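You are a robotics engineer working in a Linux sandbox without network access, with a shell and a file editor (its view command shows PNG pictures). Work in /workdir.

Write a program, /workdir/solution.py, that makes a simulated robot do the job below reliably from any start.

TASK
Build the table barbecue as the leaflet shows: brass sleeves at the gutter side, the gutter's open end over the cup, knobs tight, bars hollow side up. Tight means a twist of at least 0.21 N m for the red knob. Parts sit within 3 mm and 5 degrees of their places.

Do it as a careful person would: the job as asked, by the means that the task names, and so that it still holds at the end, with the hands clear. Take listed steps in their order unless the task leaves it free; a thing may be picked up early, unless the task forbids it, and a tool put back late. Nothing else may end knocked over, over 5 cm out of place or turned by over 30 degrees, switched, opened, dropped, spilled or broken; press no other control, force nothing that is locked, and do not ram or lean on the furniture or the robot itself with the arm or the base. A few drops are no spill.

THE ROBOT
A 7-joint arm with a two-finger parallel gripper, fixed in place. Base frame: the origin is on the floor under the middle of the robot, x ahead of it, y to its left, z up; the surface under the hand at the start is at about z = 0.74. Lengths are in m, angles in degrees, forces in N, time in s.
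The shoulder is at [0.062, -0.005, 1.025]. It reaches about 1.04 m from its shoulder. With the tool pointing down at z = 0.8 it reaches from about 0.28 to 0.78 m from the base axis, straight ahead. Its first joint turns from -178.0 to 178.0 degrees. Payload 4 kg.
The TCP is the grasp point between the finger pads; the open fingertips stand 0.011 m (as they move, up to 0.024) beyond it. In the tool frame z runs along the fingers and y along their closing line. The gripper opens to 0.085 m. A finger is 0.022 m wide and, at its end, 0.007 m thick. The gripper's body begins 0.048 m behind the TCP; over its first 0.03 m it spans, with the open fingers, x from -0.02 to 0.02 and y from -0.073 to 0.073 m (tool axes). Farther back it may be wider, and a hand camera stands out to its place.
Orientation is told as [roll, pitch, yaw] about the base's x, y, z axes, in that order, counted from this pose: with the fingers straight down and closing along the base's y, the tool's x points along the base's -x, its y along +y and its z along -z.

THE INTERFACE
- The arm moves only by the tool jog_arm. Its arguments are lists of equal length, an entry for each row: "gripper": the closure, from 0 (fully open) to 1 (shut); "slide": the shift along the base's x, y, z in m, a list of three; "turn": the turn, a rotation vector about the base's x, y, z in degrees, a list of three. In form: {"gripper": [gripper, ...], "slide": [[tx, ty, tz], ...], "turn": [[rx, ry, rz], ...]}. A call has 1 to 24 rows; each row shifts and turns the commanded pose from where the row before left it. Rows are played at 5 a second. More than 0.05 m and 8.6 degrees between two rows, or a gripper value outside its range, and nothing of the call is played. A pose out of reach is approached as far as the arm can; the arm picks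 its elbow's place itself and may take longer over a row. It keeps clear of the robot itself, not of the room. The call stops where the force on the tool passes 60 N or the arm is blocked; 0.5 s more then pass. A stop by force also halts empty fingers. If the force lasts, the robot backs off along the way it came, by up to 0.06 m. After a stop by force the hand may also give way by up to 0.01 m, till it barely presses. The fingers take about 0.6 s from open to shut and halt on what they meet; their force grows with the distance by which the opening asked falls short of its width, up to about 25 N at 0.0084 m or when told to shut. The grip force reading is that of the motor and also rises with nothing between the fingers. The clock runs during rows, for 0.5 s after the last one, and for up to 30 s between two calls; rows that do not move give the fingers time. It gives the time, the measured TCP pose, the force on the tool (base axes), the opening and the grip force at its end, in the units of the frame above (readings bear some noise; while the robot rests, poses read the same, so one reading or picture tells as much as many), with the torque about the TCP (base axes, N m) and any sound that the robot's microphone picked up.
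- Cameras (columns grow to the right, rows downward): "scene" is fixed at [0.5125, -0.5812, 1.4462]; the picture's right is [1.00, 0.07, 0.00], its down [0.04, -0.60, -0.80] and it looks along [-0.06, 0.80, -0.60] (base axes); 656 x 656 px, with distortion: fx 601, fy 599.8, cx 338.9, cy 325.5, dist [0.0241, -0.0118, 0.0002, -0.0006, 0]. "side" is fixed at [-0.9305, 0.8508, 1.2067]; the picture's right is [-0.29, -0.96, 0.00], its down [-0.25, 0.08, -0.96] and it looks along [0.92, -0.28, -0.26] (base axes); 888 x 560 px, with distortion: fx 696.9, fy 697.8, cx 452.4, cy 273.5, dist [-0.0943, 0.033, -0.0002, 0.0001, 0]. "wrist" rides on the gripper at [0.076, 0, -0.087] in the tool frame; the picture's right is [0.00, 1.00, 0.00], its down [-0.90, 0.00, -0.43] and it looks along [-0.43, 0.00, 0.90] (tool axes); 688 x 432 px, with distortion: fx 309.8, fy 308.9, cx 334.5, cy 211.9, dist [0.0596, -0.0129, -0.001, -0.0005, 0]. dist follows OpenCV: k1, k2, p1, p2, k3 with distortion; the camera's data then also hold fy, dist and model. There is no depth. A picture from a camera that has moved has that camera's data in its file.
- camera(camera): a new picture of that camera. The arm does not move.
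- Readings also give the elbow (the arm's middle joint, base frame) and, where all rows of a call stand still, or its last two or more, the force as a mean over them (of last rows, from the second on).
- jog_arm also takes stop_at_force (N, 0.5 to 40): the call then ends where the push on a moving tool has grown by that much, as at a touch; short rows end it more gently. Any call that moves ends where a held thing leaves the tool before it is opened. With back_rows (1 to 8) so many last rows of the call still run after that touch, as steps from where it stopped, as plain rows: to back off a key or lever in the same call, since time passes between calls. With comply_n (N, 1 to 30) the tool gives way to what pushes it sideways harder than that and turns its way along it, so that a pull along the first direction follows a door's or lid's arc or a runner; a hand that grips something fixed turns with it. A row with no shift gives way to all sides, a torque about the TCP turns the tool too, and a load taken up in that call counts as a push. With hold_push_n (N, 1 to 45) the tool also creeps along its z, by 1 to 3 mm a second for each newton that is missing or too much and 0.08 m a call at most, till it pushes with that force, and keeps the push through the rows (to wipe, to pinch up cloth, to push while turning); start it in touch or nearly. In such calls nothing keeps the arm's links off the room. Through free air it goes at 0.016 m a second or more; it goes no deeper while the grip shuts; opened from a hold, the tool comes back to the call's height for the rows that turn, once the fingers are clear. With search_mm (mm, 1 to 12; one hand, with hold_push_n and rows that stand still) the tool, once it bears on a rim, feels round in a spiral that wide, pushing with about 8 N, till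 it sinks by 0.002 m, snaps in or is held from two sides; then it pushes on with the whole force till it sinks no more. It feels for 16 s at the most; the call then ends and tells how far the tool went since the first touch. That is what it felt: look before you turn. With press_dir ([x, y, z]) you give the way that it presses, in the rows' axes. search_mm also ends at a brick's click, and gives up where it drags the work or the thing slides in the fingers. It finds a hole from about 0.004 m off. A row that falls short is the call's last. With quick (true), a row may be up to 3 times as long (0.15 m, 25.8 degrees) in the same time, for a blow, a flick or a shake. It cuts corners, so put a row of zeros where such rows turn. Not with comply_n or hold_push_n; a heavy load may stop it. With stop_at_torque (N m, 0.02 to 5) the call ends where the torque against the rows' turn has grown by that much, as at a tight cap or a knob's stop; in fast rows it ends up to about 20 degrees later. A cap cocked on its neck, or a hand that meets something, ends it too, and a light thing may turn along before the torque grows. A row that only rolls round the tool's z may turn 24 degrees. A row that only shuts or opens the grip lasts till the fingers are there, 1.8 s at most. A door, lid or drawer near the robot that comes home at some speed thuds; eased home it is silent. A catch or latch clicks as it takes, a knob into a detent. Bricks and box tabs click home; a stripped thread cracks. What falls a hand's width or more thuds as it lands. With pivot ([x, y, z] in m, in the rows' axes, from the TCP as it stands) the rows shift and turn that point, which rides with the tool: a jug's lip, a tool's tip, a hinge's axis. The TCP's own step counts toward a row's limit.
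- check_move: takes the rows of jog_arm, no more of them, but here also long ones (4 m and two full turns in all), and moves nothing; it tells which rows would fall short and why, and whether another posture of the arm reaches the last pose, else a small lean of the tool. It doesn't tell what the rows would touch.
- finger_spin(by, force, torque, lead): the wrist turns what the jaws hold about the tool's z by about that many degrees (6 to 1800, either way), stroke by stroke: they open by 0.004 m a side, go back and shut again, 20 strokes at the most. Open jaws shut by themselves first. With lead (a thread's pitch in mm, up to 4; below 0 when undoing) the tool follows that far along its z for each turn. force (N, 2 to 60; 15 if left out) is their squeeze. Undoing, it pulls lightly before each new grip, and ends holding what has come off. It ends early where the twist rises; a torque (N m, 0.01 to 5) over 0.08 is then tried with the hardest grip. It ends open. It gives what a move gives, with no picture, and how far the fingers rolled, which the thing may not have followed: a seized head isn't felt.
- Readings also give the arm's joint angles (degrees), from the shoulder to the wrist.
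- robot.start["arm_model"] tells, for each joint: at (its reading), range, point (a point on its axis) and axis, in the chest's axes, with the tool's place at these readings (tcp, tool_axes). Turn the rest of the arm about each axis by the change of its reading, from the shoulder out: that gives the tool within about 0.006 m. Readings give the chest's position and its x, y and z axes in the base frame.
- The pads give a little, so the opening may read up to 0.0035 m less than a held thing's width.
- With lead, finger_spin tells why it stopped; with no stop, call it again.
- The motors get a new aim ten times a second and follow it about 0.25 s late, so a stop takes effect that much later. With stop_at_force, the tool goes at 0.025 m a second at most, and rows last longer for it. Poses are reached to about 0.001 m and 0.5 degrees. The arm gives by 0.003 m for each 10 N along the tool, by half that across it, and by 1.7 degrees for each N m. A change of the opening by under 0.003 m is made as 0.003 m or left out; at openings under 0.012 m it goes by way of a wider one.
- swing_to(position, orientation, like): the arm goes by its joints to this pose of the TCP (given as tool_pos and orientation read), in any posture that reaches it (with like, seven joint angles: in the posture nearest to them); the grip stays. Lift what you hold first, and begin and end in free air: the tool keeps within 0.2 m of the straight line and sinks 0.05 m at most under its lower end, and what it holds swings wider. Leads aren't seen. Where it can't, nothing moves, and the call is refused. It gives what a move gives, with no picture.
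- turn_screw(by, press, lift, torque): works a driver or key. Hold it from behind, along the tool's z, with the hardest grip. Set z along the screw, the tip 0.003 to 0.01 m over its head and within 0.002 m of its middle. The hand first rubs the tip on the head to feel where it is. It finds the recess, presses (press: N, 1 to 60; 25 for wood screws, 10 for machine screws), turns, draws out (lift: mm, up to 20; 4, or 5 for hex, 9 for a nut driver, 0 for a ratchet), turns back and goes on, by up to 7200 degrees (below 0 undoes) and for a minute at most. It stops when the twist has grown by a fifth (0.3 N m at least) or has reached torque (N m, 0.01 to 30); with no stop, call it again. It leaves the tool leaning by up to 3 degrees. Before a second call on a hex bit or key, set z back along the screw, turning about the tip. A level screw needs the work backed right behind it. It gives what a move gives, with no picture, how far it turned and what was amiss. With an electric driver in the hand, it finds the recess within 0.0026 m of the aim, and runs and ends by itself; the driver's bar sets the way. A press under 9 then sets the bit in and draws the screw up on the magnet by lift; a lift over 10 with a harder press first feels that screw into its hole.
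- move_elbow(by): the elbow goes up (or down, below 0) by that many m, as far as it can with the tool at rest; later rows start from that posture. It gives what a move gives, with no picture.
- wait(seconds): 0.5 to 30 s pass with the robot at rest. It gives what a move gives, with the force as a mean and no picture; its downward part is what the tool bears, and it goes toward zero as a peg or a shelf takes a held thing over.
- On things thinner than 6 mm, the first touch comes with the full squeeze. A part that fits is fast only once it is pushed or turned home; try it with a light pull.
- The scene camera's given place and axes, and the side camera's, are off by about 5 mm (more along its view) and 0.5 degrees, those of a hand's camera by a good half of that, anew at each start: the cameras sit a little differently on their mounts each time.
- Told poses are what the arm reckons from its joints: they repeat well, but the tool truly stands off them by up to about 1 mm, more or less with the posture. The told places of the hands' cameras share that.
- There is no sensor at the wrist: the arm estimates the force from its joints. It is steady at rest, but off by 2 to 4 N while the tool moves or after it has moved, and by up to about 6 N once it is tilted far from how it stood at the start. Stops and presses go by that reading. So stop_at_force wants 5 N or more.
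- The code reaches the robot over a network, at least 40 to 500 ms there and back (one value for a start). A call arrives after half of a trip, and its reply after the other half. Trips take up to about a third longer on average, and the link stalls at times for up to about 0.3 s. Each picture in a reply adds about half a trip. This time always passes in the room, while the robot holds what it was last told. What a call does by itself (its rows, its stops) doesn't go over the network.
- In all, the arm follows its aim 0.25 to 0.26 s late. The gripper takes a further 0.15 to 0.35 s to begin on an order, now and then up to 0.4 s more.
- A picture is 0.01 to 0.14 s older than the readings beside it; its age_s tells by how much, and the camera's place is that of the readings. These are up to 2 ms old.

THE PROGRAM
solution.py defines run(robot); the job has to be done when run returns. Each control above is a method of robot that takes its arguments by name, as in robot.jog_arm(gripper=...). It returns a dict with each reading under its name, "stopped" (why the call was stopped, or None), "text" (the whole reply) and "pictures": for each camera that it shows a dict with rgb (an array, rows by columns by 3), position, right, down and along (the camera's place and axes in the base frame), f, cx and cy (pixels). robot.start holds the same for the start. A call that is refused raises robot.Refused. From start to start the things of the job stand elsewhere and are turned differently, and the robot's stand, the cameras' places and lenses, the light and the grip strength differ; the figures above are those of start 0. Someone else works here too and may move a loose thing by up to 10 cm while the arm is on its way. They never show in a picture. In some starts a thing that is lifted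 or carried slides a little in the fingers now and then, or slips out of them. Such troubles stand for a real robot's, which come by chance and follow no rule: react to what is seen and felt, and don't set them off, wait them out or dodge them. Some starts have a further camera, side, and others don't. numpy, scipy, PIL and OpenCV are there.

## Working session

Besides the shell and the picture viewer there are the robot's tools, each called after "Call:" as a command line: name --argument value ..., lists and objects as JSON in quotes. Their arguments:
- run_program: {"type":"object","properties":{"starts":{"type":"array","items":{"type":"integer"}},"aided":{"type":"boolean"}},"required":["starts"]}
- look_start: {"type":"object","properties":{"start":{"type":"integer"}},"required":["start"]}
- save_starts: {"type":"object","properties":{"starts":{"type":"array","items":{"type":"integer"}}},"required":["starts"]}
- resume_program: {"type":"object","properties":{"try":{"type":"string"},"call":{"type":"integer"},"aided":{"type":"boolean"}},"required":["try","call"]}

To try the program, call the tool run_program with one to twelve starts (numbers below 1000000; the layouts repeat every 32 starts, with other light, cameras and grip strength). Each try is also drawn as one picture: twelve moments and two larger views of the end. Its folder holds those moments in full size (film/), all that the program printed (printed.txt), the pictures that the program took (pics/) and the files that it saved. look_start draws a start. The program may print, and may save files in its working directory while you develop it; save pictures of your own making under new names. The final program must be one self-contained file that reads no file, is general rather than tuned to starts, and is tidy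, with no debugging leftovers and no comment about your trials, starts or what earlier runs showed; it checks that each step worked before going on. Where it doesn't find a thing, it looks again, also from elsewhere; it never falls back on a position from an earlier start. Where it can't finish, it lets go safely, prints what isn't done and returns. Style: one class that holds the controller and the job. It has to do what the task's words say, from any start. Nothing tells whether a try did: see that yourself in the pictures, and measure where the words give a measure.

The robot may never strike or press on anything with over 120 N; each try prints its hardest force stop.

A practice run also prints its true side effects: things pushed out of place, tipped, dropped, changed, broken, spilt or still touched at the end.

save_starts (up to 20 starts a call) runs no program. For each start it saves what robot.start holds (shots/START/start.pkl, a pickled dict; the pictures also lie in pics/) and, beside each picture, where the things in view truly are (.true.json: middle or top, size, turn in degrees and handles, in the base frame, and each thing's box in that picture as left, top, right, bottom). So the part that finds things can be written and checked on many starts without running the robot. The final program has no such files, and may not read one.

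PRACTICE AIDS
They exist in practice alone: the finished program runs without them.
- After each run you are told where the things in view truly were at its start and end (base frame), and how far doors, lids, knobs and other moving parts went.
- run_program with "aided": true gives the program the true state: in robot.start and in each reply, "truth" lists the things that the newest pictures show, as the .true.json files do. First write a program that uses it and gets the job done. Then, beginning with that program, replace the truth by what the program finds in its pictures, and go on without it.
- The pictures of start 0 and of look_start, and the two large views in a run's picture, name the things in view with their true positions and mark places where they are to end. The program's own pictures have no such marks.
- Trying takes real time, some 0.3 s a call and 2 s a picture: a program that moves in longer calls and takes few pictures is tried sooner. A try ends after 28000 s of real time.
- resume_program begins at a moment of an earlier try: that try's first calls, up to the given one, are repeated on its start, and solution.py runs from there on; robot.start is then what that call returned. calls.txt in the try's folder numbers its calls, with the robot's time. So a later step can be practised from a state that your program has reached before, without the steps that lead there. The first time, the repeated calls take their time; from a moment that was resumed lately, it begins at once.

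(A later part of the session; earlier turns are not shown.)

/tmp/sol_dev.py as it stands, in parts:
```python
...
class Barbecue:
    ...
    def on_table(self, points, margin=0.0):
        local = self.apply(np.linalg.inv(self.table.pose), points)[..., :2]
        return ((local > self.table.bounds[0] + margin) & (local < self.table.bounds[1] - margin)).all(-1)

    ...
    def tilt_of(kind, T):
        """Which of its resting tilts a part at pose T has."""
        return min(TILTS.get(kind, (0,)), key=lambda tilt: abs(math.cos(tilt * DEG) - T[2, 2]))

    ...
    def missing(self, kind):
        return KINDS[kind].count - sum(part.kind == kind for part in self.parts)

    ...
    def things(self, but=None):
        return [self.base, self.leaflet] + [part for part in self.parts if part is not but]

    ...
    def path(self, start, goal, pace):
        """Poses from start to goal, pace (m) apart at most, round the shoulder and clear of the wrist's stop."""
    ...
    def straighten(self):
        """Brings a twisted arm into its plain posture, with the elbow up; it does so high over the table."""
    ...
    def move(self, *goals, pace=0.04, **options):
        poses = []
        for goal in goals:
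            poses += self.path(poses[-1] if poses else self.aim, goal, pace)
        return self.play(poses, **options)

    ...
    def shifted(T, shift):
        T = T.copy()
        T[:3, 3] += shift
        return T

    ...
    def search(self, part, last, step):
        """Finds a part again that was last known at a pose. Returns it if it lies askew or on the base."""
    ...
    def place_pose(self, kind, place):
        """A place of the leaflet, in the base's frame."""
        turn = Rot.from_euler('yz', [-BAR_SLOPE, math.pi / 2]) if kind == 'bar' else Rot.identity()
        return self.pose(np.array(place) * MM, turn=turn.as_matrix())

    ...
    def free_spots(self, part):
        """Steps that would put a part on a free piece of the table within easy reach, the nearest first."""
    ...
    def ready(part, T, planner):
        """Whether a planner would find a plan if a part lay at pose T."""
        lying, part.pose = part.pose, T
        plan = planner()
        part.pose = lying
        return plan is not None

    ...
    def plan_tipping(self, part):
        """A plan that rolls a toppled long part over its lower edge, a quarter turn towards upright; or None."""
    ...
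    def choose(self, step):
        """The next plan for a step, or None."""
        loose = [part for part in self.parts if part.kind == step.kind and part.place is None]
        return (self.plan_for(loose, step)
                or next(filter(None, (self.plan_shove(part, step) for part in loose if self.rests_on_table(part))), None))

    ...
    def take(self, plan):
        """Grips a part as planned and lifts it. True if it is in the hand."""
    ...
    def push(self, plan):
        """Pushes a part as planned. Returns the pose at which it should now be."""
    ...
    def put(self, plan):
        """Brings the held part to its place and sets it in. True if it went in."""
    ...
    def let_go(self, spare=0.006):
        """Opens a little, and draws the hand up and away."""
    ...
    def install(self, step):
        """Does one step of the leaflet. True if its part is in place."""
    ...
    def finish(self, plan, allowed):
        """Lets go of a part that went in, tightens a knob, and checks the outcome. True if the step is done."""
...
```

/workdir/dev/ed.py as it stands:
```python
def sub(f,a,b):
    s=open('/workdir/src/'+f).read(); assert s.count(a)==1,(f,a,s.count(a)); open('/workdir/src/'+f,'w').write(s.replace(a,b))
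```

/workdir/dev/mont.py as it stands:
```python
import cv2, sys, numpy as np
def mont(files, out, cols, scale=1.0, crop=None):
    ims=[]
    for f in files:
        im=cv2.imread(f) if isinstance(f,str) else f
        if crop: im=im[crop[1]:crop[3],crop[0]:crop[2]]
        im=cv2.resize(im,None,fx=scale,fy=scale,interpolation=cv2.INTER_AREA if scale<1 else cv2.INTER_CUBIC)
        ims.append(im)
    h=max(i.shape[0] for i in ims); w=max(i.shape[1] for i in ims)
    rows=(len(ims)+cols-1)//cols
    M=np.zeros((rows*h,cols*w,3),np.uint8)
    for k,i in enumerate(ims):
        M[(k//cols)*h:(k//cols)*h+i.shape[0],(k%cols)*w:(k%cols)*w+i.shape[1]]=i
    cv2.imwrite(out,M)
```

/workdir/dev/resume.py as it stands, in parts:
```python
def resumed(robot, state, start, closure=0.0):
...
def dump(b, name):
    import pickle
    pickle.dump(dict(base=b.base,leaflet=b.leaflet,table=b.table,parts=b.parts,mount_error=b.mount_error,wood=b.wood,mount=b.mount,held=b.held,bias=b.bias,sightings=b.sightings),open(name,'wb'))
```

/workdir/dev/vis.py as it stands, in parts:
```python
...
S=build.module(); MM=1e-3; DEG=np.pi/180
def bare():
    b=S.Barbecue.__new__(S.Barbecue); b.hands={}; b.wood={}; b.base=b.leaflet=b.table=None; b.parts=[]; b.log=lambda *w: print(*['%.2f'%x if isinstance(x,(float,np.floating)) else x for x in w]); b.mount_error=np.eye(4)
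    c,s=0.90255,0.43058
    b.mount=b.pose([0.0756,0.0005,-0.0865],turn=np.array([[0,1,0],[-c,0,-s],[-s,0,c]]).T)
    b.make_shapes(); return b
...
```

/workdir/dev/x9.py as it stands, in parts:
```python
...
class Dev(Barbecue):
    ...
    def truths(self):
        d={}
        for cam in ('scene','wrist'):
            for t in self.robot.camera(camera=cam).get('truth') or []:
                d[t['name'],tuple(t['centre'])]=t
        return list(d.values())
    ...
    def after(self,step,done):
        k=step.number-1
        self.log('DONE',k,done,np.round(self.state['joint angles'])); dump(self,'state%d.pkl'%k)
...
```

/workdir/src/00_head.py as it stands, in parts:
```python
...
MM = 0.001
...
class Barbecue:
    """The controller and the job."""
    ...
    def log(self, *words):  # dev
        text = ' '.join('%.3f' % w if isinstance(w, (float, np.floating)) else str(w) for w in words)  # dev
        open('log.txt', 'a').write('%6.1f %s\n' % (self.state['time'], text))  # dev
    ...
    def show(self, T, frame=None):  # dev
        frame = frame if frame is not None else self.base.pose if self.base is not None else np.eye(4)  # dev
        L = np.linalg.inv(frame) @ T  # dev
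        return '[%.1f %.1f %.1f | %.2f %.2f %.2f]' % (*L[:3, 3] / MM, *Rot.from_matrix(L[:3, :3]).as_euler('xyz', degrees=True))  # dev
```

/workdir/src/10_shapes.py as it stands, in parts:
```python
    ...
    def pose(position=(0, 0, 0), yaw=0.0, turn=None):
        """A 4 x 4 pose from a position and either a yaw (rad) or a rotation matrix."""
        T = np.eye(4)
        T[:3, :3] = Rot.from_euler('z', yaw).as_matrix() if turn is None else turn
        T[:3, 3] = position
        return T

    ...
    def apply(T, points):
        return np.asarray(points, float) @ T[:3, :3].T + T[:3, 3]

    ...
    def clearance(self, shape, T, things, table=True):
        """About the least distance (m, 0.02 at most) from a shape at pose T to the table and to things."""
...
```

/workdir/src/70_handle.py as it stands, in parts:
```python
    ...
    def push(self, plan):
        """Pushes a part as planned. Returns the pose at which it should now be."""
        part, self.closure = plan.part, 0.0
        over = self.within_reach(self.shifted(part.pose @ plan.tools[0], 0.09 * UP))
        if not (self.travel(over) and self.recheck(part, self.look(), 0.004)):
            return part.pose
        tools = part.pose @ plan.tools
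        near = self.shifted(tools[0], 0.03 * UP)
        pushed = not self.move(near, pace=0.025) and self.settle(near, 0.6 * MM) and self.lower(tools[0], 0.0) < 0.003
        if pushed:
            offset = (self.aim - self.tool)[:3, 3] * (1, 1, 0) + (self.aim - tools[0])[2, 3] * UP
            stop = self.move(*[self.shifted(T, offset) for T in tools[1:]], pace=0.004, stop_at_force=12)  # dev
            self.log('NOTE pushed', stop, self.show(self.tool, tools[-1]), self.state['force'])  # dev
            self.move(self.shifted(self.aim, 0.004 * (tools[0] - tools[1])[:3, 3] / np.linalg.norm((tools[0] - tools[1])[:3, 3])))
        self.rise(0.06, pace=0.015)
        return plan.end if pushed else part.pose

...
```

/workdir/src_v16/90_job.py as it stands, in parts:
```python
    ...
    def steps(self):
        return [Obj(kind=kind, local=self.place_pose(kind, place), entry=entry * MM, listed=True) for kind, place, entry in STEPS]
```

```bash
cd /workdir && cat src/90_job.py; cat dev/mk.py dev/x9.py dev/resume.py dev/p3.py
```

```text
    # ------------------------------------------------------------------ the job

    def install(self, step):
        """Does one step of the leaflet. True if its part is in place."""
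        for tries in range(12):
            plan = self.choose(step)
            if plan is None:
                self.log('NO PLAN', step.kind)  # dev
                if tries > 2:
                    break
                self.look_again()
                continue
            part = plan.part
            self.straighten()
            if plan.grip is None:
                self.log('NOTE push', step.kind, plan.cost, self.show(part.pose), self.show(plan.end))  # dev
                self.search(part, self.push(plan), step)
                self.tell(part.kind)  # dev
                continue
            self.log('STEP', step.kind, self.show(plan.goal, np.eye(4)), 'pitch', plan.pitch, 'roll', round(plan.roll / DEG), 'cost', plan.cost, 'from', self.show(part.pose))  # dev
            taken = self.take(plan)
            if taken and self.put(plan):
                if self.finish(plan, 0.85 if tries < 3 else 1.0):
                    return True
                continue
            self.log('FAILED', self.width / MM, self.state['stopped'], 'held at', self.held and self.show(self.tool @ self.held.grip))  # dev
            aside = taken and self.holding() and self.put_aside()
            last = self.tool @ self.held.grip if self.held else part.pose
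            self.let_go()
            self.tell(part.kind)  # dev
            place = self.base.pose @ step.local
            if aside:
                self.follow_base(self.views_of(place[:3, 3]))
            elif self.search(part, last, step) and self.near(part.pose, place, 0.004, 181) and step.kind != 'knob':
                if self.inspect(part, step.local) < 0.85:
                    part.pose, part.place = self.base.pose @ step.local, step
                    return True
        return False

    def finish(self, plan, allowed):
        """Lets go of a part that went in, tightens a knob, and checks the outcome. True if the step is done."""
        part, step = plan.part, plan.step
        screwed = step.kind == 'knob' and step.listed
        left = self.start_thread(plan) if screwed else 0.0
        self.let_go(0.006 + 0.04 * math.sin(plan.roll))
        if not step.listed:
            part.pose = self.base.pose @ step.local
            return False
        misfit = self.inspect(part, self.shifted(step.local, left * THREAD_LEAD * UP))
        if screwed and misfit < 1.5:
            step.slack = not self.tighten(part, step, left)
            self.log('  tight', not step.slack)  # dev
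            self.let_go()
            misfit = self.inspect(part, step.local)
        if misfit < allowed:
            part.pose, part.place = self.base.pose @ step.local, step
        elif misfit > 2:
            self.search(part, part.pose, step)
        if misfit >= allowed: self.log('NOTE misfit', misfit); self.tell(part.kind)  # dev
        return misfit < allowed

    def final_check(self):
        """Looks the barbecue over, and counts a part as loose again that has left its place."""
        views = self.views_of(self.base.pose[:3, 3] + 0.06 * UP)
        self.follow_base(views)
        for part in [part for part in self.parts if part.place and part.kind in ('cup', 'gutter', 'bar')]:
            step = part.place
            if self.misfit(part, step.local, views) > 1:
                self.look_at((self.base.pose @ step.local)[:3, 3], 0.2)
                if self.inspect(part, step.local) > 1.2:
                    part.place = None
                    self.search(part, part.pose, step)
                    continue
            part.pose = self.base.pose @ step.local

    def open_steps(self):
        return [step for step in self.steps if not any(part.place is step for part in self.parts)]

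    def build(self):
        """Does the leaflet's steps in their order, as far as it gets."""
        if not self.survey():
            return
        for _ in range(2):
            for step in self.open_steps():
                done = self.install(step)
                self.after(step, done)  # dev
                if not done:
                    return
            self.final_check()
            if not self.open_steps():
                return

    def withdraw(self):
        """Puts down what it holds, and takes the hand clear."""
        if self.holding():
            self.put_aside()
        if self.held:
            self.let_go()
        self.closure = 0.0
        self.rise(max(TABLE + 0.28 - self.tool[2, 3], 0.0))

    def run(self):
        for stage in (self.build, self.withdraw):
            try:
                stage()
            except self.robot.Refused as refusal:
                print('The robot refused a move:', refusal)
        if self.base is None:
            print('Not done: the base of the barbecue was not found.')
        for step in self.open_steps() if self.base else []:
            print('Not done: step %d, the %s is not in its place.' % (step.number, step.kind))
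        for step in self.steps:
            if step.slack:
                print('Not done: step %d, the knob could not be proved tight.' % step.number)
import sys; sys.path.insert(0,'/workdir/dev')
import build
open('/workdir/solution.py','w').write(build.source(98)+'\n'+open('/workdir/dev/resume.py').read()+open(sys.argv[1]).read())
import warnings; warnings.simplefilter("ignore")

class Dev(Barbecue):
    NAMES={'firebrick':'brick','fat cup':'cup','fat gutter':'gutter','notched rail':'rail','short brass sleeve':'brass sleeve','long black sleeve':'black sleeve','grill bar':'bar'}
    def truths(self):
        d={}
        for cam in ('scene','wrist'):
            for t in self.robot.camera(camera=cam).get('truth') or []:
                d[t['name'],tuple(t['centre'])]=t
        return list(d.values())
    def tell(self,kind):
        if 'truth' not in self.robot.start: return
        B=np.linalg.inv(self.base.pose)
        self.log('NOTE truth',[(self.apply(B,t['centre'])/MM).round().astype(int).tolist()+[t['tilt']] for t in self.truths() if self.NAMES.get(t['name'],'knob')==kind and not any(p.kind==kind and np.linalg.norm(p.pose[:2,3]-t['centre'][:2])<0.003 and not t['tilt']>6 for p in self.parts)])
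    def after(self,step,done):
        k=step.number-1
        self.log('DONE',k,done,np.round(self.state['joint angles'])); dump(self,'state%d.pkl'%k)
    def grade(self):
        if 'truth' not in self.robot.start or self.base is None: return
        import json
        T=self.truths(); json.dump(dict(truth=T,base=self.base.pose.tolist()),open('end.json','w'))

def run(robot):
    b=Dev(robot)
    try: b.run()
    except Exception:
        import traceback; b.log('NOTE CRASH',traceback.format_exc()); print(traceback.format_exc()[-600:])
    b.grade()
def resumed(robot, state, start, closure=0.0):
    import pickle
    class P:
        def __getattr__(s, k): return getattr(robot, k)
    p = P(); p.start = pickle.load(open('/workdir/shots/%d/start.pkl' % (start % 32), 'rb'))
    b = Barbecue(p)
    b.__dict__.update(pickle.load(open(state, 'rb')))
    b.closure = closure
    b.aim = None
    b.note(robot.wait(seconds=0.5))
    return b
def dump(b, name):
    import pickle
    pickle.dump(dict(base=b.base,leaflet=b.leaflet,table=b.table,parts=b.parts,mount_error=b.mount_error,wood=b.wood,mount=b.mount,held=b.held,bias=b.bias,sightings=b.sightings),open(name,'wb'))
from c1 import *
import time, os
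bases=pickle.load(open('/workdir/v/bases.pkl','rb'))
def world(s):
    b=bare(); b.shoulder=np.array([0.06,0,1.025]); b.held=None
    T=bases[s]; b.base=S.Obj(kind='base',pose=b.pose([*T[:2,3],0.74],(-90 if s==9 else -45)*DEG))
    b.leaflet=S.Obj(kind='leaflet',pose=b.base.pose@b.pose([-.03,.13,0]))
    b.table=S.Obj(pose=b.base.pose,bounds=np.array([[-.6,-.31],[.6,.3]]))
    b.parts=[S.Obj(kind=k,pose=P,place=None) for k,P in truth(s)]
    for x,y in ((.25,0.02),(-.1,-.27),(0,-.25),(.1,-.28),(-.15,-.25),(.05,-.25),(.21,.03),(-.05,-.27),(.15,-.27),(.2,-.27),(-.2,-.27)):
        T=b.base.pose@b.pose([x,y,0])
        if b.missing('knob') and b.clearance(b.shapes['knob'],T,b.things(),False)>0.018: b.parts.append(S.Obj(kind='knob',pose=T,place=None))
    b.steps=[S.Obj(number=n,kind=k,local=b.place_pose(k,p),entry=e*MM,listed=True,slack=False) for n,(k,p,e) in enumerate(S.STEPS,1)]
    return b
def one(s):
    b=world(s); out=[]; t0=time.time()
    if os.environ.get('OLD'): b.wrist_bend=lambda T:1.0
    for step in b.steps:
        k=step.kind
        L=[p for p in b.parts if p.kind==k and p.place is None]
        if not L: out.append(k[:2]+'?'); continue
        q=b.choose(step)
        if not q: p=L[0]; out.append(k[:2]+'-X')
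        else:
            p=q.part; bend=S.Barbecue.wrist_bend(b,p.pose@q.way_round@q.grip)
            out.append('%s%d%s%s%s'%(k[:2],q.pitch,'r%d'%round(q.roll/DEG) if q.roll else '','' if q.step.listed else 'H','!' if bend<0.15 else ''))
        p.place=step; p.pose=b.base.pose@step.local
    return '%d %s'%(s,' '.join(out))
if __name__=='__main__':
    from multiprocessing import Pool
    b=world(0); print(b.wrist_bend(b.hand_pose([0.3747,0.2275,1.003],0)))
    with Pool(8) as P: print('\n'.join(P.map(one,map(int,sys.argv[1:]))))
```

```bash
cd /workdir && python - <<'E'
import sys; sys.path.insert(0,'dev')
from ed import sub
sub('src/70_handle.py',"""            stop = self.move(*[self.shifted(T, offset) for T in tools[1:]], pace=0.004, stop_at_force=12)  # dev
            self.log('NOTE pushed', stop, self.show(self.tool, tools[-1]), self.state['force'])  # dev
            self.move(self.shifted(self.aim, 0.004 * (tools[0] - tools[1])[:3, 3] / np.linalg.norm((tools[0] - tools[1])[:3, 3])))
""","""            self.move(*[self.shifted(T, offset) for T in tools[1:]], pace=0.004, stop_at_force=12)
            self.log('NOTE pushed', self.state['stopped'], self.show(self.tool, tools[-1]), self.state['force'])  # dev
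            back = (tools[0] - tools[1])[:3, 3]
            self.move(self.shifted(self.aim, 0.004 * back / np.linalg.norm(back)))
""")
E
cat dev/ed.py; cat dev/build.py; cat dev/c1.py | head -40; cd dev && time python p3.py 0 9 11 13 26
```

```text
def sub(f,a,b):
    s=open('/workdir/src/'+f).read(); assert s.count(a)==1,(f,a,s.count(a)); open('/workdir/src/'+f,'w').write(s.replace(a,b))
import glob,sys,os
def source(upto=99):
    return ''.join(open(f).read() for f in sorted(glob.glob('/workdir/src/*.py')) if int(os.path.basename(f)[:2])<=upto)
def module(upto=99):
    import types
    m=types.ModuleType('sol'); open('/tmp/sol_dev.py','w').write(source(upto)); exec(compile(source(upto),'/tmp/sol_dev.py','exec'),m.__dict__); return m
from vis import *
b=bare()
NAMES={'firebrick':'brick','fat cup':'cup','fat gutter':'gutter','notched rail':'rail','short brass sleeve':'brass sleeve','long black sleeve':'black sleeve','grill bar':'bar'}
def truth(s):
    d={}
    for f in glob.glob('/workdir/shots/%d/pics/*.true.json'%(s%32)):
        for t in json.load(open(f))['things']:
            if t['name'] in NAMES: d[(t['name'],round(t['centre'][0],3),round(t['centre'][1],3))]=t
    return [(NAMES[t['name']],b.pose([t['centre'][0],t['centre'][1],0.74],(t['yaw']+(90 if t['name']=='grill bar' else 0))*DEG)) for t in d.values()]
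if __name__=='__main__':
    P=np.full((2,700,700,3),255,np.uint8)
    col={'brick':(90,130,220),'cup':(255,0,255),'gutter':(0,128,255),'rail':(255,150,0),'brass sleeve':(0,200,200),'black sleeve':(0,160,0),'bar':(0,0,0)}
    fs=[(s,'/workdir/shots/%d/pics/000_wrist.png'%s) for s in range(32)]+[(s,f) for s in (2,9,13,27) for f in sorted(glob.glob('/workdir/runs/009_start%d/pics/*wrist.png'%s))[1:7]]
    for s,f in fs:
        v=wv(b,f); lg=np.log(v.rgb+8)
        a,c=lg[...,0]-lg[...,1],lg[...,1]-lg[...,2]
        w=(a>0.1)&(a<0.45)&(c>0.35)&(c<1.0)&(v.rgb[...,0]>90)
        if w.sum()<500: print(s,'no wood'); continue
        wood=np.median(lg[w],0); 
        if 'shots' in f: print(s,np.round(np.exp(wood)-8),round(wood[0]-wood[1],2),round(wood[1]-wood[2],2),np.percentile(a[w],[5,95]).round(2),np.percentile(c[w],[5,95]).round(2),w.mean().round(2))
        for k,T in truth(s):
            sh=b.shapes[k]; r=np.random.rand(25,3); p=(sh.low+(sh.high-sh.low)*r)*[.7,.7,1]; p[:,2]=sh.high[2]
            p=b.apply(T,p); uv=b.project(v,p); ok=b.in_frame(v,uv)&(uv[:,1]<250)
            if not ok.any(): continue
            q=b.sample(lg,uv[ok][None])[0]-wood
            for x in q:
                cv2.circle(P[0],(int(250+(x[0]-x[1])*400),int(350-(x[1]-x[2])*350)),1,col[k],-1)
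                cv2.circle(P[1],(int(550+x[1]*200),int(350-(x[1]-x[2])*350)),1,col[k],-1)
    for i in range(-10,11):
        cv2.line(P[0],(250+i*40,345),(250+i*40,355),(0,0,255));cv2.line(P[0],(245,350+i*35),(255,350+i*35),(0,0,255)); cv2.line(P[1],(550+i*100,345),(550+i*100,355),(0,0,255))
    cv2.imwrite('/workdir/v/a.png',np.hstack(P))
0.9221128220045235
0 br15 br20 cu15 gu20 br10 br10 bl15 bl15 ra10r5 ra10 kn20 kn15 kn10 kn10 ba20 ba20 ba20 ba20 ba20 ba25
9 br20 br20 cu10 gu20 br10 br20 bl10 bl20 ra10 ra10H kn10 kn10 kn10 kn10 ba10 ba5 ba10 ba20 ba20 ba20
11 br15r6 br20 cu25 gu20 br10 br10 bl25 bl25 ra10r15 ra15 kn35 kn30 kn10 kn10 ba20 ba20 ba20 ba20 ba20 ba25
13 br20 br20 cu-X gu20 br10 br10 bl15 bl20 ra10r6 ra25 kn20 kn20 kn10 kn10 ba20 ba15 ba20 ba20 ba20 ba20
26 br5r5 br20 cu20 gu20 br10 br10 bl25 bl25 ra5r14 ra35 kn30 kn30 kn10 kn10 ba20 ba20 ba20 ba20 ba20 ba20Traceback (most recent call last):
  File "<stdin>", line 3, in <module>
  File "/workdir/dev/ed.py", line 2, in sub
    s=open('/workdir/src/'+f).read(); assert s.count(a)==1,(f,a,s.count(a)); open('/workdir/src/'+f,'w').write(s.replace(a,b))
      ~~~~^^^^^^^^^^^^^^^^^^^
FileNotFoundError: [Errno 2] No such file or directory: '/workdir/src/src/70_handle.py'

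real	0m17.939s
user	0m33.243s
sys	0m0.305s
```

```bash
cd /workdir && python - <<'E'
import sys; sys.path.insert(0,'dev')
from ed import sub
sub('70_handle.py',"""            stop = self.move(*[self.shifted(T, offset) for T in tools[1:]], pace=0.004, stop_at_force=12)  # dev
            self.log('NOTE pushed', stop, self.show(self.tool, tools[-1]), self.state['force'])  # dev
            self.move(self.shifted(self.aim, 0.004 * (tools[0] - tools[1])[:3, 3] / np.linalg.norm((tools[0] - tools[1])[:3, 3])))
""","""            self.move(*[self.shifted(T, offset) for T in tools[1:]], pace=0.004, stop_at_force=12)
            self.log('NOTE pushed', self.state['stopped'], self.show(self.tool, tools[-1]), self.state['force'])  # dev
            back = (tools[0] - tools[1])[:3, 3]
            self.move(self.shifted(self.aim, 0.004 * back / np.linalg.norm(back)))
""")
E
cat dev/x10.py; tail -30 runs/023_start11/log.txt | cut -c1-200; ls runs/023_start11 runs/023_start26; sed -n 1,5p runs/023_start26/calls.txt
```

```text
import warnings; warnings.simplefilter("ignore")


class Dev(Barbecue):
    NAMES={'firebrick':'brick','fat cup':'cup','fat gutter':'gutter','notched rail':'rail','short brass sleeve':'brass sleeve','long black sleeve':'black sleeve','grill bar':'bar'}
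    def truths(self):
        d={}
        for cam in ('scene','wrist'):
            for t in self.robot.camera(camera=cam).get('truth') or []:
                d[t['name'],tuple(t['centre'])]=t
        return list(d.values())
    def tell(self,kind):
        if 'truth' not in self.robot.start: return
        B=np.linalg.inv(self.base.pose)
        self.log('NOTE truth',[(self.apply(B,t['centre'])/MM).round().astype(int).tolist()+[t['tilt']] for t in self.truths() if self.NAMES.get(t['name'],'knob')==kind and not any(p.kind==kind and np.linalg.norm(p.pose[:2,3]-t['centre'][:2])<0.003 and not t['tilt']>6 for p in self.parts)])
    def after(self,step,done):
        k=step.number-1
        self.log('DONE',k,done,np.round(self.state['joint angles'])); dump(self,'state%d.pkl'%k)
    def grade(self):
        if 'truth' not in self.robot.start or self.base is None: return
        import json
        T=self.truths(); json.dump(dict(truth=T,base=self.base.pose.tolist()),open('end.json','w'))


class Drop(Dev):
    def lay(self,part,new,rng):
        kind,things=part.kind,self.things(but=part); tilt=self.tilt_of(part.kind,part.pose)
        sources=self.turnings(kind,part.pose) if tilt!=90 else [part.pose]
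        for side,lean in ((1,55),(-1,-35)):
            grip=self.righting_grip(kind,(new,tilt),side,lean)
            c,source=self.best_hold(kind,sources,grip,0.03,things,0.008)
            if c>1: continue
            for _,spot in zip(range(25),self.free_spots(part)):
                at=(self.base.pose@spot.local)[:3,3]
                yaws=self.bearing(at)+rng.permutation(np.arange(0,360,15))*DEG
                for yaw in yaws[:6]:
                    c,goal=self.best_hold(kind,[self.pose(at,yaw)@self.resting(kind,new)],grip,0.03,things,0.006)
                    if c<0.8:
                        spot.local=np.linalg.inv(self.base.pose)@goal
                        return Obj(part=part,step=spot,grip=grip,cant=0,roll=0.0,goal=spot.local,pitch=lean,cost=c,tilt=new,way_round=np.linalg.inv(part.pose)@source)
    def do(self,plan,name):
        self.log('STEP',name[:3]+plan.part.kind[:3],self.show(plan.goal,np.eye(4)),'pitch',abs(plan.pitch),'roll',plan.tilt,'cost',plan.cost,'from',self.show(plan.part.pose))
        t=self.take(plan); self.log('NOTE j',np.round(self.state['joint angles']).astype(int))
        ok=t and self.put(plan); self.log('NOTE j',np.round(self.state['joint angles']).astype(int))
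        if ok: self.finish(plan,1)
        else:
            self.log('FAILED',self.width/MM,self.state['stopped']); last=self.tool@self.held.grip if self.held else plan.part.pose; self.let_go(); self.search(plan.part,last,self.steps[0])
        return ok
    def recover(self,kind):
        for _ in range(5):
            ps=[p for p in self.parts if p.kind==kind and self.tilt_of(p.kind,p.pose)]
            self.log('NOTE state',kind,'missing',self.missing(kind),[(self.tilt_of(p.kind,p.pose),self.show(p.pose)[:14]) for p in ps])
            if not ps: return
            plan=self.plan_righting(ps[0])
            if not plan: self.log('NO PLAN'); return
            self.do(plan,'up')
    def build(self):
        self.survey(); rng=np.random.default_rng(int(abs(self.base.pose[0,3])*1e5))
        kinds=list(rng.permutation(['knob','knob','knob','cup','brass sleeve','black sleeve']))
        for n,kind in enumerate(kinds):
            kind=str(kind)
            ps=[p for p in self.parts if p.kind==kind and not self.tilt_of(p.kind,p.pose)]
            if not ps: continue
            part=ps[rng.integers(len(ps))]; step=[s for s in self.steps if s.kind==kind][0]
            if n%2==0:
                plan=self.plan(part,step)
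                if not plan: continue
                self.log('STEP drp'+kind[:3],self.show(plan.goal,np.eye(4)),'pitch',plan.pitch,'roll 0')
                if not self.take(plan): self.let_go(); self.search(part,part.pose,step); continue
                goal=self.within_reach(self.tool_at(plan,self.base.pose,step.entry+0.02)); poses=[]
                for g in self.route(goal,0.018): poses+=self.path(poses[-1] if poses else self.aim,g,0.03)
                k=int(rng.integers(3,9)); chain=[self.aim]+poses[:k+4]; st=list(zip(chain,chain[1:])); self.aim=chain[-1]
                self.note(self.robot.jog_arm(gripper=[self.closure]*k+[self.closure-0.22]*(len(st)-k),slide=[(b[:3,3]-a[:3,3]).tolist() for a,b in st],turn=[Rot.from_matrix(b[:3,:3]@a[:3,:3].T).as_rotvec(degrees=True).tolist() for a,b in st]))
                self.closure-=0.22
                last=self.tool@self.held.grip; self.log('NOTE dropped',self.show(chain[min(k+2,len(chain)-1)]@self.held.grip))
                self.let_go(); self.search(part,last,step)
            else:
                for new in (90,180)[:1+(kind=='knob')]:
                    plan=self.lay(part,new,rng)
                    if not plan or not self.do(plan,'lay'): break
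                if any(p is part for p in self.parts): self.search(part,part.pose,step)
            self.recover(kind)
        self.look_again((0,)); self.log('NOTE end',[(p.kind,self.tilt_of(p.kind,p.pose)) for p in self.parts if self.tilt_of(p.kind,p.pose)])
def run(robot):
    b=Drop(robot)
    try: b.build()
    except Exception:
        import traceback; b.log('NOTE CRASH',traceback.format_exc()); print(traceback.format_exc()[-600:])
 306.7     black sleeve 0.353 0.146 254 [-164.6 59.6 0.0 | -0.00 -0.00 -0.00]
 306.7     black sleeve 0.188 0.180 197 [-189.3 25.4 0.0 | -0.00 -0.00 -0.00]
 306.7     black sleeve 0.158 0.140 340 [-220.9 86.0 -0.0 | -0.00 0.00 0.00]
 306.7 rescan {}
 306.7 STEP black sleeve [-135.0 80.0 50.0 | 0.00 0.00 105.00] pitch 25 roll 0 cost 0.405 from [180.6 -261.3 0.0 | -0.00 0.00 -0.00]
 315.9   recheck 0.915 81 [0.4 0.5 0.0 | -0.00 0.00 0.00] 0.000
 318.0   recheck 0.921 81 [0.2 -0.0 0.0 | -0.00 -0.00 0.00] 0.000
 324.0   down -0.089 [-0.1 0.2 0.0 | 0.42 0.00 -0.05] [-0.1, 0.8, 0.6]
 325.2   shut 19.200 20.100 [0.0, 0.6, 0.5]
 325.2   recheck 0.871 71 [-0.1 -0.4 0.0 | 0.00 -0.00 0.00] 0.000
 326.3   lifted None 19.200 [-1.6, 1.0, -1.9] [-0.23, -0.12, 0.01]
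 337.4   held 0.736 71 [-0.0 0.1 1.1 | 0.01 -0.06 -0.00] px 0.763 
 337.4   base 0.721 495 [-0.3 0.1 0.3 | -0.00 -0.01 -0.03]
 341.1   held 0.644 71 [-0.0 0.1 1.2 | 0.01 -0.03 -0.00] px 0.784 
 341.1   base 0.762 458 [-0.6 -0.3 0.1 | 0.00 -0.01 0.00]
 344.6   over [0.1 -1.0 61.2 | -0.27 0.30 -0.07] [-0.9, 0.5, -1.1]
 349.6   set 0.795 [0.2 -0.8 0.8 | -0.18 0.20 0.07] [-1.4, -0.4, 2.0] None
 353.5   base 0.712 736 [-0.7 0.1 0.6 | 0.00 -0.01 -0.04]
 353.5   placed 0.768 75 [0.7 -0.5 -0.0 | 0.13 0.03 0.00] 
 353.5 DONE 6 True [ 64.  59.  25.  40. -27.  60.  13.]
 353.5 NO PLAN black sleeve
 374.5     fallen knob ['0.62 0.00', '0.39 0.00', '0.33 0.01', '0.40 0.01']
 374.5     knob 0.573 0.617 282 [-113.1 -255.4 0.0 | 0.00 0.00 -0.00]
 374.5 rescan {}
 374.5 NO PLAN black sleeve
 396.2 rescan {}
 396.2 NO PLAN black sleeve
 415.7 rescan {}
 415.7 NO PLAN black sleeve
 415.7 DONE 7 False [ 46.  41.  39.  71. -39.  46.  25.]
runs/023_start11:
calls.txt
end.json
film
film.png
log.txt
pics
printed.txt
solution.py
state0.pkl
state1.pkl
state2.pkl
state3.pkl
state4.pkl
state5.pkl
state6.pkl
state7.pkl

runs/023_start26:
calls.txt
end.json
film
film.png
log.txt
pics
printed.txt
solution.py
state0.pkl
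state1.pkl
state10.pkl
state11.pkl
state12.pkl
state13.pkl
state14.pkl
state15.pkl
state16.pkl
state17.pkl
state18.pkl
state19.pkl
state2.pkl
state3.pkl
state4.pkl
state5.pkl
state6.pkl
state7.pkl
state8.pkl
state9.pkl
1 1.0 s jog_arm
2 1.8 s jog_arm
3 5.1 s swing_to
4 12.7 s jog_arm
5 13.6 s jog_arm
```

```bash
cd /workdir/dev && cat vis.py | head -30; cat > p4.py <<'E'
from vis import *
import pickle, time, sys
def load(f):
    b=bare(); b.shoulder=np.array([0.062,-0.005,1.025]); b.held=None
    b.__dict__.update(pickle.load(open(f,'rb')))
    b.steps=[S.Obj(number=n,kind=k,local=b.place_pose(k,p),entry=e*MM,listed=True,slack=False) for n,(k,p,e) in enumerate(S.STEPS,1)]
    b.state={'time':0}; b.log=lambda *a:None
    return b
if __name__=='__main__':
    b=load('/workdir/runs/023_start11/state7.pkl')
    for p in b.parts:
        if p.kind=='black sleeve' and not p.place: print(b.show(p.pose), b.tilt_of(p.kind,p.pose), np.linalg.norm((p.pose[:3,3]-b.shoulder)[:2]))
    for i in range(4):
        t=time.time(); q=b.choose(b.steps[7]); print('%.1fs'%(time.time()-t), q and (q.cost, q.grip is None, getattr(q,'pitch',0), getattr(q,'tilt',None), q.grip is not None and (q.width,q.step.listed)))
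        if not q: break
        if q.grip is None: q.part.pose=q.end
        elif q.step.listed: break
        else: q.part.pose=b.base.pose@q.goal
        print(b.show(q.part.pose))
E
python p4.py
```

```text
import sys; sys.path.insert(0,'/workdir/dev')
from geo import *
from mont import mont
import build
S=build.module(); MM=1e-3; DEG=np.pi/180
def bare():
    b=S.Barbecue.__new__(S.Barbecue); b.hands={}; b.wood={}; b.base=b.leaflet=b.table=None; b.parts=[]; b.log=lambda *w: print(*['%.2f'%x if isinstance(x,(float,np.floating)) else x for x in w]); b.mount_error=np.eye(4)
    c,s=0.90255,0.43058
    b.mount=b.pose([0.0756,0.0005,-0.0865],turn=np.array([[0,1,0],[-c,0,-s],[-s,0,c]]).T)
    b.make_shapes(); return b
def wv(b,path,width=0.085): 
    v=b.view_of(load(path),width if 'wrist' in path else None); v.path=path; return v
def draw(b,v,items,scale=2,crop=None,others=(),rot=True):
    im=cv2.resize(cv2.imread(v.path),None,fx=scale,fy=scale,interpolation=cv2.INTER_CUBIC)
    im=(255*(im/255.)**0.8).astype(np.uint8)
    for shape,T in items:
        e=b.match_edges(b.visible_edges(v,shape,T,others),1.5)
        for uv,w,o in zip(e.uv,e.weight,e.offset):
            col=(0,255,0) if w>0.3 and abs(o)<1 else (255,0,255)
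            cv2.circle(im,tuple(np.round(((uv+.5)*scale-.5)*16).astype(int).tolist()),14,col,-1,cv2.LINE_AA,4)
    if crop is not None: im=im[int(crop[1]*scale):int(crop[3]*scale),int(crop[0]*scale):int(crop[2]*scale)]
    return cv2.rotate(im,cv2.ROTATE_180) if rot and v.tool is not None else im
def lines_report(b,shape,T,views,reach=3,others=(),minn=8):
    acc={}
    for v in views:
        e=b.match_edges(b.visible_edges(v,shape,T,others),reach)
        if not len(e.uv): continue
        sl=b.edge_slopes(e,b.apply(T,e.local))@T[:3,:3]
        for i in np.unique(e.lines):
            k=(e.lines==i)&(e.weight>0.3)
[-222.6 85.1 10.4 | -175.96 90.00 0.00] 90 0.8394926496391427
0.2s (np.float64(2.049381697091842), False, 40, 90, (np.float64(0.032), False))
[-137.3 -215.3 10.4 | 142.67 90.00 0.00]
0.1s (0.3710828353883124, False, 55, 0, (0.021, False))
[-150.0 -225.0 0.0 | 0.00 0.00 142.33]
0.1s (np.float64(0.395036804160306), False, 25, None, (0.021, True))<sys>:0: UserWarning: Gimbal lock detected. Setting third angle to zero since it is not possible to uniquely determine all angles.
```

```bash
cd /workdir && python - <<'E'
s=open('dev/resume.py').read()
s=s.replace("def resumed(robot, state, start, closure=0.0):","def resumed(robot, state, start, closure=0.0, cls=None):").replace("b = Barbecue(p)","b = (cls or Barbecue)(p)").replace("    b.closure = closure\n","    b.closure = closure\n    for q in b.parts:\n        if q.place: q.place = b.steps[q.place.number - 1]\n")
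open('dev/resume.py','w').write(s)
h=open('dev/x9.py').read().split('def run(robot)')[0]
open('dev/x13.py','w').write(h+'''
def run(robot):
    b=resumed(robot,'/workdir/runs/023_start11/state6.pkl',11,cls=Dev)
    try: b.after(b.steps[7],b.install(b.steps[7]))
    except Exception:
        import traceback; b.log('NOTE CRASH',traceback.format_exc()); print(traceback.format_exc()[-600:])
''')
E
python dev/mk.py dev/x13.py; grep -n " 35[2-4]\.[0-9] s" runs/023_start11/calls.txt; grep " 12[1-3]\.[0-9] s" runs/023_start26/calls.txt; grep DONE runs/023_start26/log.txt | head -3
```

```text
244:244 352.0 s jog_arm
245:245 353.5 s jog_arm
246:246 353.5 s camera
71 122.1 s jog_arm
72 122.1 s camera
 122.1 DONE 0 True [44. 53. -5. 40.  4. 75. 57.]
 156.7 DONE 1 True [ 67.  64.  48.  41. -22.  84. -85.]
 188.7 DONE 2 True [ 35.  36.  10.  92. -20.  35.  32.]
```

Call:
resume_program --try "023_start11" --call 246 --aided true

```text
start 11: the program ran to its end; ended at 469 s after 86 calls; force stops 0; side effects: none; picture: runs/024_start11/film.png
truly, at the start (base frame, m): firebrick middle [0.575, 0.224, 0.751], turned 44.0 degrees; firebrick middle [0.638, 0.169, 0.751], turned 44.0 degrees; fat cup middle [0.717, 0.397, 0.757], turned 64.0 degrees; fat gutter middle [0.376, 0.412, 0.75], turned -52.0 degrees; notched rail middle [0.734, 0.128, 0.748], turned 54.0 degrees; short brass sleeve middle [0.178, 0.459, 0.751], turned 143.0 degrees; short brass sleeve middle [0.318, 0.383, 0.751], turned -39.0 degrees; notched rail middle [0.821, 0.064, 0.748], turned 31.0 degrees; long black sleeve middle [0.469, 0.285, 0.756], turned -29.0 degrees; long black sleeve middle [0.473, 0.218, 0.756], turned -173.0 degrees; grill bar middle [0.278, 0.585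, 0.751], turned -46.0 degrees; grill bar middle [0.238, 0.61, 0.751], turned -43.0 degrees; grill bar middle [0.19, 0.639, 0.751], turned -45.0 degrees; grill bar middle [0.174, 0.694, 0.751], turned -43.0 degrees; grill bar middle [0.104, 0.693, 0.751], turned -46.0 degrees; grill bar middle [0.067, 0.793, 0.751], turned 140.0 degrees
truly, at the end (base frame, m): firebrick middle [0.557, 0.558, 0.775], turned 135.0 degrees; firebrick middle [0.501, 0.502, 0.775], turned 135.0 degrees; fat cup middle [0.539, 0.353, 0.766], turned 124.0 degrees; fat gutter middle [0.448, 0.45, 0.8], turned -45.0 degrees; notched rail middle [0.734, 0.128, 0.748], turned 54.0 degrees; short brass sleeve middle [0.57, 0.379, 0.801], turned 51.0 degrees; short brass sleeve middle [0.378, 0.57, 0.801], turned -69.0 degrees; notched rail middle [0.821, 0.064, 0.748], turned 31.0 degrees; long black sleeve middle [0.683, 0.492, 0.806], turned 53.0 degrees; long black sleeve middle [0.491, 0.682, 0.806], turned -98.0 degrees; grill bar middle [0.278, 0.585, 0.751], turned -46.0 degrees; grill bar middle [0.238, 0.61, 0.751], turned -43.0 degrees; grill bar middle [0.19, 0.639, 0.751], turned -45.0 degrees; grill bar middle [0.174, 0.694, 0.751], turned -43.0 degrees; grill bar middle [0.104, 0.693, 0.751], turned -46.0 degrees; grill bar middle [0.067, 0.793, 0.751], turned 140.0 degrees
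```

```bash
cd /workdir && cut -c1-170 runs/024_start11/log.txt; cat runs/024_start11/printed.txt | tail
```

```text
 355.0 STEP black sleeve [-137.2 -215.4 10.4 | 143.08 90.00 0.00] pitch 40 roll 0 cost 2.231 from [-223.1 86.4 10.4 | -177.38 90.00 0.00]
 357.7   recheck 0.890 78 [0.0 0.5 0.2 | 0.59 0.00 -0.00] 0.000
 359.8   recheck 0.706 78 [0.0 -0.9 -0.1 | -0.99 -0.00 0.00] 0.000
 365.6   down -0.264 [0.3 0.3 0.6 | -0.08 -0.40 0.10] [-0.6, 1.0, 0.2]
 366.8   shut 32.000 21.900 [-0.5, -0.5, 0.4]
 366.8   recheck 0.719 66 [0.0 0.5 -0.6 | 0.68 0.00 -0.00] 0.000
 367.9   lifted None 32.000 [-1.6, 0.6, -1.4] [0.05, 0.07, 0.03]
 373.2   held 0.771 77 [0.0 -0.2 0.1 | 0.11 0.02 0.00] px 0.597 
 375.2   held 0.828 77 [0.0 -0.2 0.0 | 0.09 0.02 0.00] px 0.557 
 376.9   over [-6.0 0.2 0.2 | 0.04 -0.15 0.10] [-0.4, -1.7, -0.8]
 378.1   set 0.170 [-0.1 -0.3 0.1 | -0.03 -0.23 -0.10] [-0.6, -1.2, 5.7] None
 388.4 NOTE straightened [ 36.  32. -28. 129.   8. -14.  18.] [64. 12. -2. 88.  0. 80. 18.] None
 388.4 STEP black sleeve [-150.0 -225.0 0.0 | 0.00 0.00 141.92] pitch 55 roll 0 cost 0.371 from [-137.2 -215.4 10.4 | 143.08 90.00 0.00]
 393.0   recheck 0.850 127 [0.0 -0.9 0.9 | 0.60 0.00 0.00] 0.000
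 394.5   recheck 0.858 127 [0.0 0.1 0.6 | -0.06 0.00 -0.00] 0.000
 400.2   down -0.270 [-0.3 0.6 0.6 | 0.23 0.30 0.18] [-1.2, 0.5, -0.1]
 401.5   shut 19.600 21.900 [-1.1, 0.4, 0.4]
 401.5   recheck 0.699 109 [0.0 -0.3 -0.3 | 0.24 0.00 -0.00] 0.000
 402.7   lifted None 19.600 [-1.1, 1.0, -1.8] [-0.22, 0.1, -0.12]
 409.2   held 0.710 110 [0.0 0.0 -0.2 | -0.06 0.11 0.00] px 0.126 
 412.7   held 0.736 111 [0.0 -0.1 0.0 | -0.13 0.11 -0.00] px 0.199 
 416.0   over [0.7 0.8 6.3 | -0.00 0.10 0.24] [-0.8, -0.7, -2.3]
 419.0   set 1.101 [0.8 0.7 1.2 | -0.11 -0.40 -0.03] [-0.6, -1.5, 0.2] stopped in row 2: the force on the tool changed by as much as was asked; the commanded pose now lie
 429.2 NOTE straightened [  2.  59. -60. 131.   2. -20.  65.] [63. 12. -3. 88.  1. 80. 64.] None
 429.2 STEP black sleeve [135.0 80.0 50.0 | 0.00 0.00 90.00] pitch 25 roll 0 cost 0.395 from [-150.0 -225.0 0.0 | 0.00 0.00 141.92]
 433.1   recheck 0.763 81 [0.4 0.4 0.0 | 0.00 0.00 0.00] 0.000
 434.7   recheck 0.655 81 [0.3 -0.1 0.0 | 0.00 0.00 -0.00] 0.000
 440.5   down 0.150 [0.3 -0.0 -0.0 | 0.17 -0.30 0.06] [0.3, -0.5, -1.1]
 441.7   shut 20.700 22.000 [0.3, -0.6, -1.1]
 441.7   recheck 0.708 81 [-0.0 0.3 0.0 | -0.00 -0.00 -0.00] 0.000
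 442.8   lifted None 20.700 [0.1, 0.6, -2.9] [0.14, 0.12, 0.07]
 453.2   held 0.693 81 [0.0 0.1 0.3 | -0.04 -0.02 -0.00] px 0.229 
 453.2   base 0.802 526 [0.1 0.4 0.1 | 0.00 -0.00 0.00]
 457.0   held 0.751 81 [0.0 0.1 0.3 | 0.01 -0.03 -0.00] px 0.298 
 457.0   base 0.793 518 [0.3 0.3 -0.5 | 0.00 -0.00 0.01]
 460.4   over [0.5 0.7 61.7 | 0.46 0.00 0.06] [-1.1, -0.4, -0.7]
 465.4   set -0.273 [0.9 0.6 -0.3 | 0.45 -0.10 0.06] [-1.5, 0.7, 2.0] None
 469.2   base 0.745 698 [0.2 0.4 -0.3 | 0.00 0.00 0.01]
 469.2   placed 0.690 75 [-0.6 0.6 0.0 | -0.13 0.15 0.00] 
 469.2 DONE 7 True [ 46.  57.  27.  45. -32.  58.  21.]
```

```bash
cd /workdir && python - <<'E'
h=open('dev/x9.py').read().split('def run(robot)')[0]
open('dev/x14.py','w').write(h+'''
class Tip(Dev):
    def truth_of(self,kind):
        B=np.linalg.inv(self.base.pose)
        self.log('NOTE truth',kind,[(self.apply(B,t['centre'])/MM).round().astype(int).tolist()+[t['tilt'],t['yaw']] for t in self.truths() if self.NAMES.get(t['name'],'knob')==kind and np.linalg.norm(np.array(t['centre'][:2])-self.at[:2])<0.05])
    def test(self,kind):
        step=[s for s in self.steps if s.kind==kind][0]
        part=min((p for p in self.parts if p.kind==kind),key=lambda p:np.linalg.norm(p.pose[:2,3]))
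        def roomy(spot):
            T=self.base.pose@spot.local
            return all(self.clearance(self.shapes[kind],T@self.pose([0,y,0]),self.things(but=part),table=False)>0.019 and self.on_table(self.apply(T@self.pose([0,y,0]),self.shapes[kind].skin),0.02).all() for y in (-0.04,0.04))
        for _,spot in zip(range(40),filter(roomy,self.free_spots(part))):
            plan=self.plan(part,spot)
            if plan and self.ready(part,self.base.pose@spot.local,lambda:self.plan_tipping(part)): break
        else:
            self.log('NO SPOT'); return
        self.straighten()
        if self.take(plan) and self.put(plan): self.finish(plan,1)
        else:
            self.log('FAILED'); self.let_go(); return
        self.at=part.pose[:3,3].copy()
        for n in range(4):
            plan=self.plan_tipping(part)
            if not plan: self.log('NO PLAN'); return
            self.straighten()
            self.log('NOTE push',kind,'tilt',self.tilt_of(kind,part.pose),plan.cost,self.show(part.pose),self.show(plan.end))
            self.search(part,self.push(plan),step)
            self.truth_of(kind)
            near=[p for p in self.parts if p.kind==kind and np.linalg.norm(p.pose[:2,3]-self.at[:2])<0.05]
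            self.log('NOTE seen',self.missing(kind),[(self.tilt_of(kind,p.pose),self.show(p.pose)) for p in near])
            if not near: return
            part=near[0]; self.at=part.pose[:3,3].copy()
            dump(self,'%s%d.pkl'%(kind,n))
            if n and not self.tilt_of(kind,part.pose): return
def run(robot):
    b=resumed(robot,'/workdir/runs/023_start26/state0.pkl',26,cls=Tip)
    for kind in ('bar','rail','gutter'):
        try: b.test(kind)
        except Exception:
            import traceback; b.log('NOTE CRASH',traceback.format_exc()); print(traceback.format_exc()[-600:])
''')
E
python dev/mk.py dev/x14.py
```

```text
(no output)
```

Call:
resume_program --try "023_start26" --call 72 --aided true

```text
start 26: the program ran to its end; ended at 375 s after 114 calls; force stops 0; side effects: none; picture: runs/025_start26/film.png
truly, at the start (base frame, m): firebrick middle [0.606, 0.2, 0.751], turned 44.0 degrees; firebrick middle [0.683, 0.148, 0.751], turned 46.0 degrees; fat cup middle [0.749, 0.355, 0.757], turned 81.0 degrees; fat gutter middle [0.428, 0.379, 0.75], turned -42.0 degrees; notched rail middle [0.758, 0.099, 0.748], turned 43.0 degrees; short brass sleeve middle [0.276, 0.413, 0.751], turned -123.0 degrees; short brass sleeve middle [0.362, 0.359, 0.751], turned -31.0 degrees; notched rail middle [0.891, 0.098, 0.748], turned 35.0 degrees; long black sleeve middle [0.539, 0.222, 0.756], turned -25.0 degrees; long black sleeve middle [0.515, 0.189, 0.756], turned -44.0 degrees; grill bar middle [0.295, 0.522, 0.751], turned -43.0 degrees; grill bar middle [0.279, 0.579, 0.751], turned -47.0 degrees; grill bar middle [0.287, 0.67, 0.751], turned -46.0 degrees; grill bar middle [0.197, 0.647, 0.751], turned -43.0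 degrees; grill bar middle [0.144, 0.672, 0.751], turned -44.0 degrees; grill bar middle [0.126, 0.753, 0.751], turned -44.0 degrees
truly, at the end (base frame, m): firebrick middle [0.593, 0.522, 0.775], turned -45.0 degrees; firebrick middle [0.683, 0.148, 0.751], turned 46.0 degrees; fat cup middle [0.749, 0.355, 0.757], turned 81.0 degrees; fat gutter middle [0.428, 0.379, 0.75], turned -42.0 degrees; notched rail middle [0.758, 0.099, 0.748], turned 43.0 degrees; short brass sleeve middle [0.276, 0.413, 0.751], turned -123.0 degrees; short brass sleeve middle [0.362, 0.359, 0.751], turned -31.0 degrees; notched rail middle [0.891, 0.098, 0.748], turned 35.0 degrees; long black sleeve middle [0.539, 0.222, 0.756], turned -25.0 degrees; long black sleeve middle [0.515, 0.189, 0.756], turned -44.0 degrees; grill bar middle [0.908, 0.29, 0.752], turned -67.0 degrees; grill bar middle [0.279, 0.579, 0.751], turned -47.0 degrees; grill bar middle [0.287, 0.67, 0.751], turned -46.0 degrees; grill bar middle [0.197, 0.647, 0.751], turned -43.0 degrees; grill bar middle [0.144, 0.672, 0.751], turned -44.0 degrees; grill bar middle [0.126, 0.753, 0.751], turned -44.0 degrees
```

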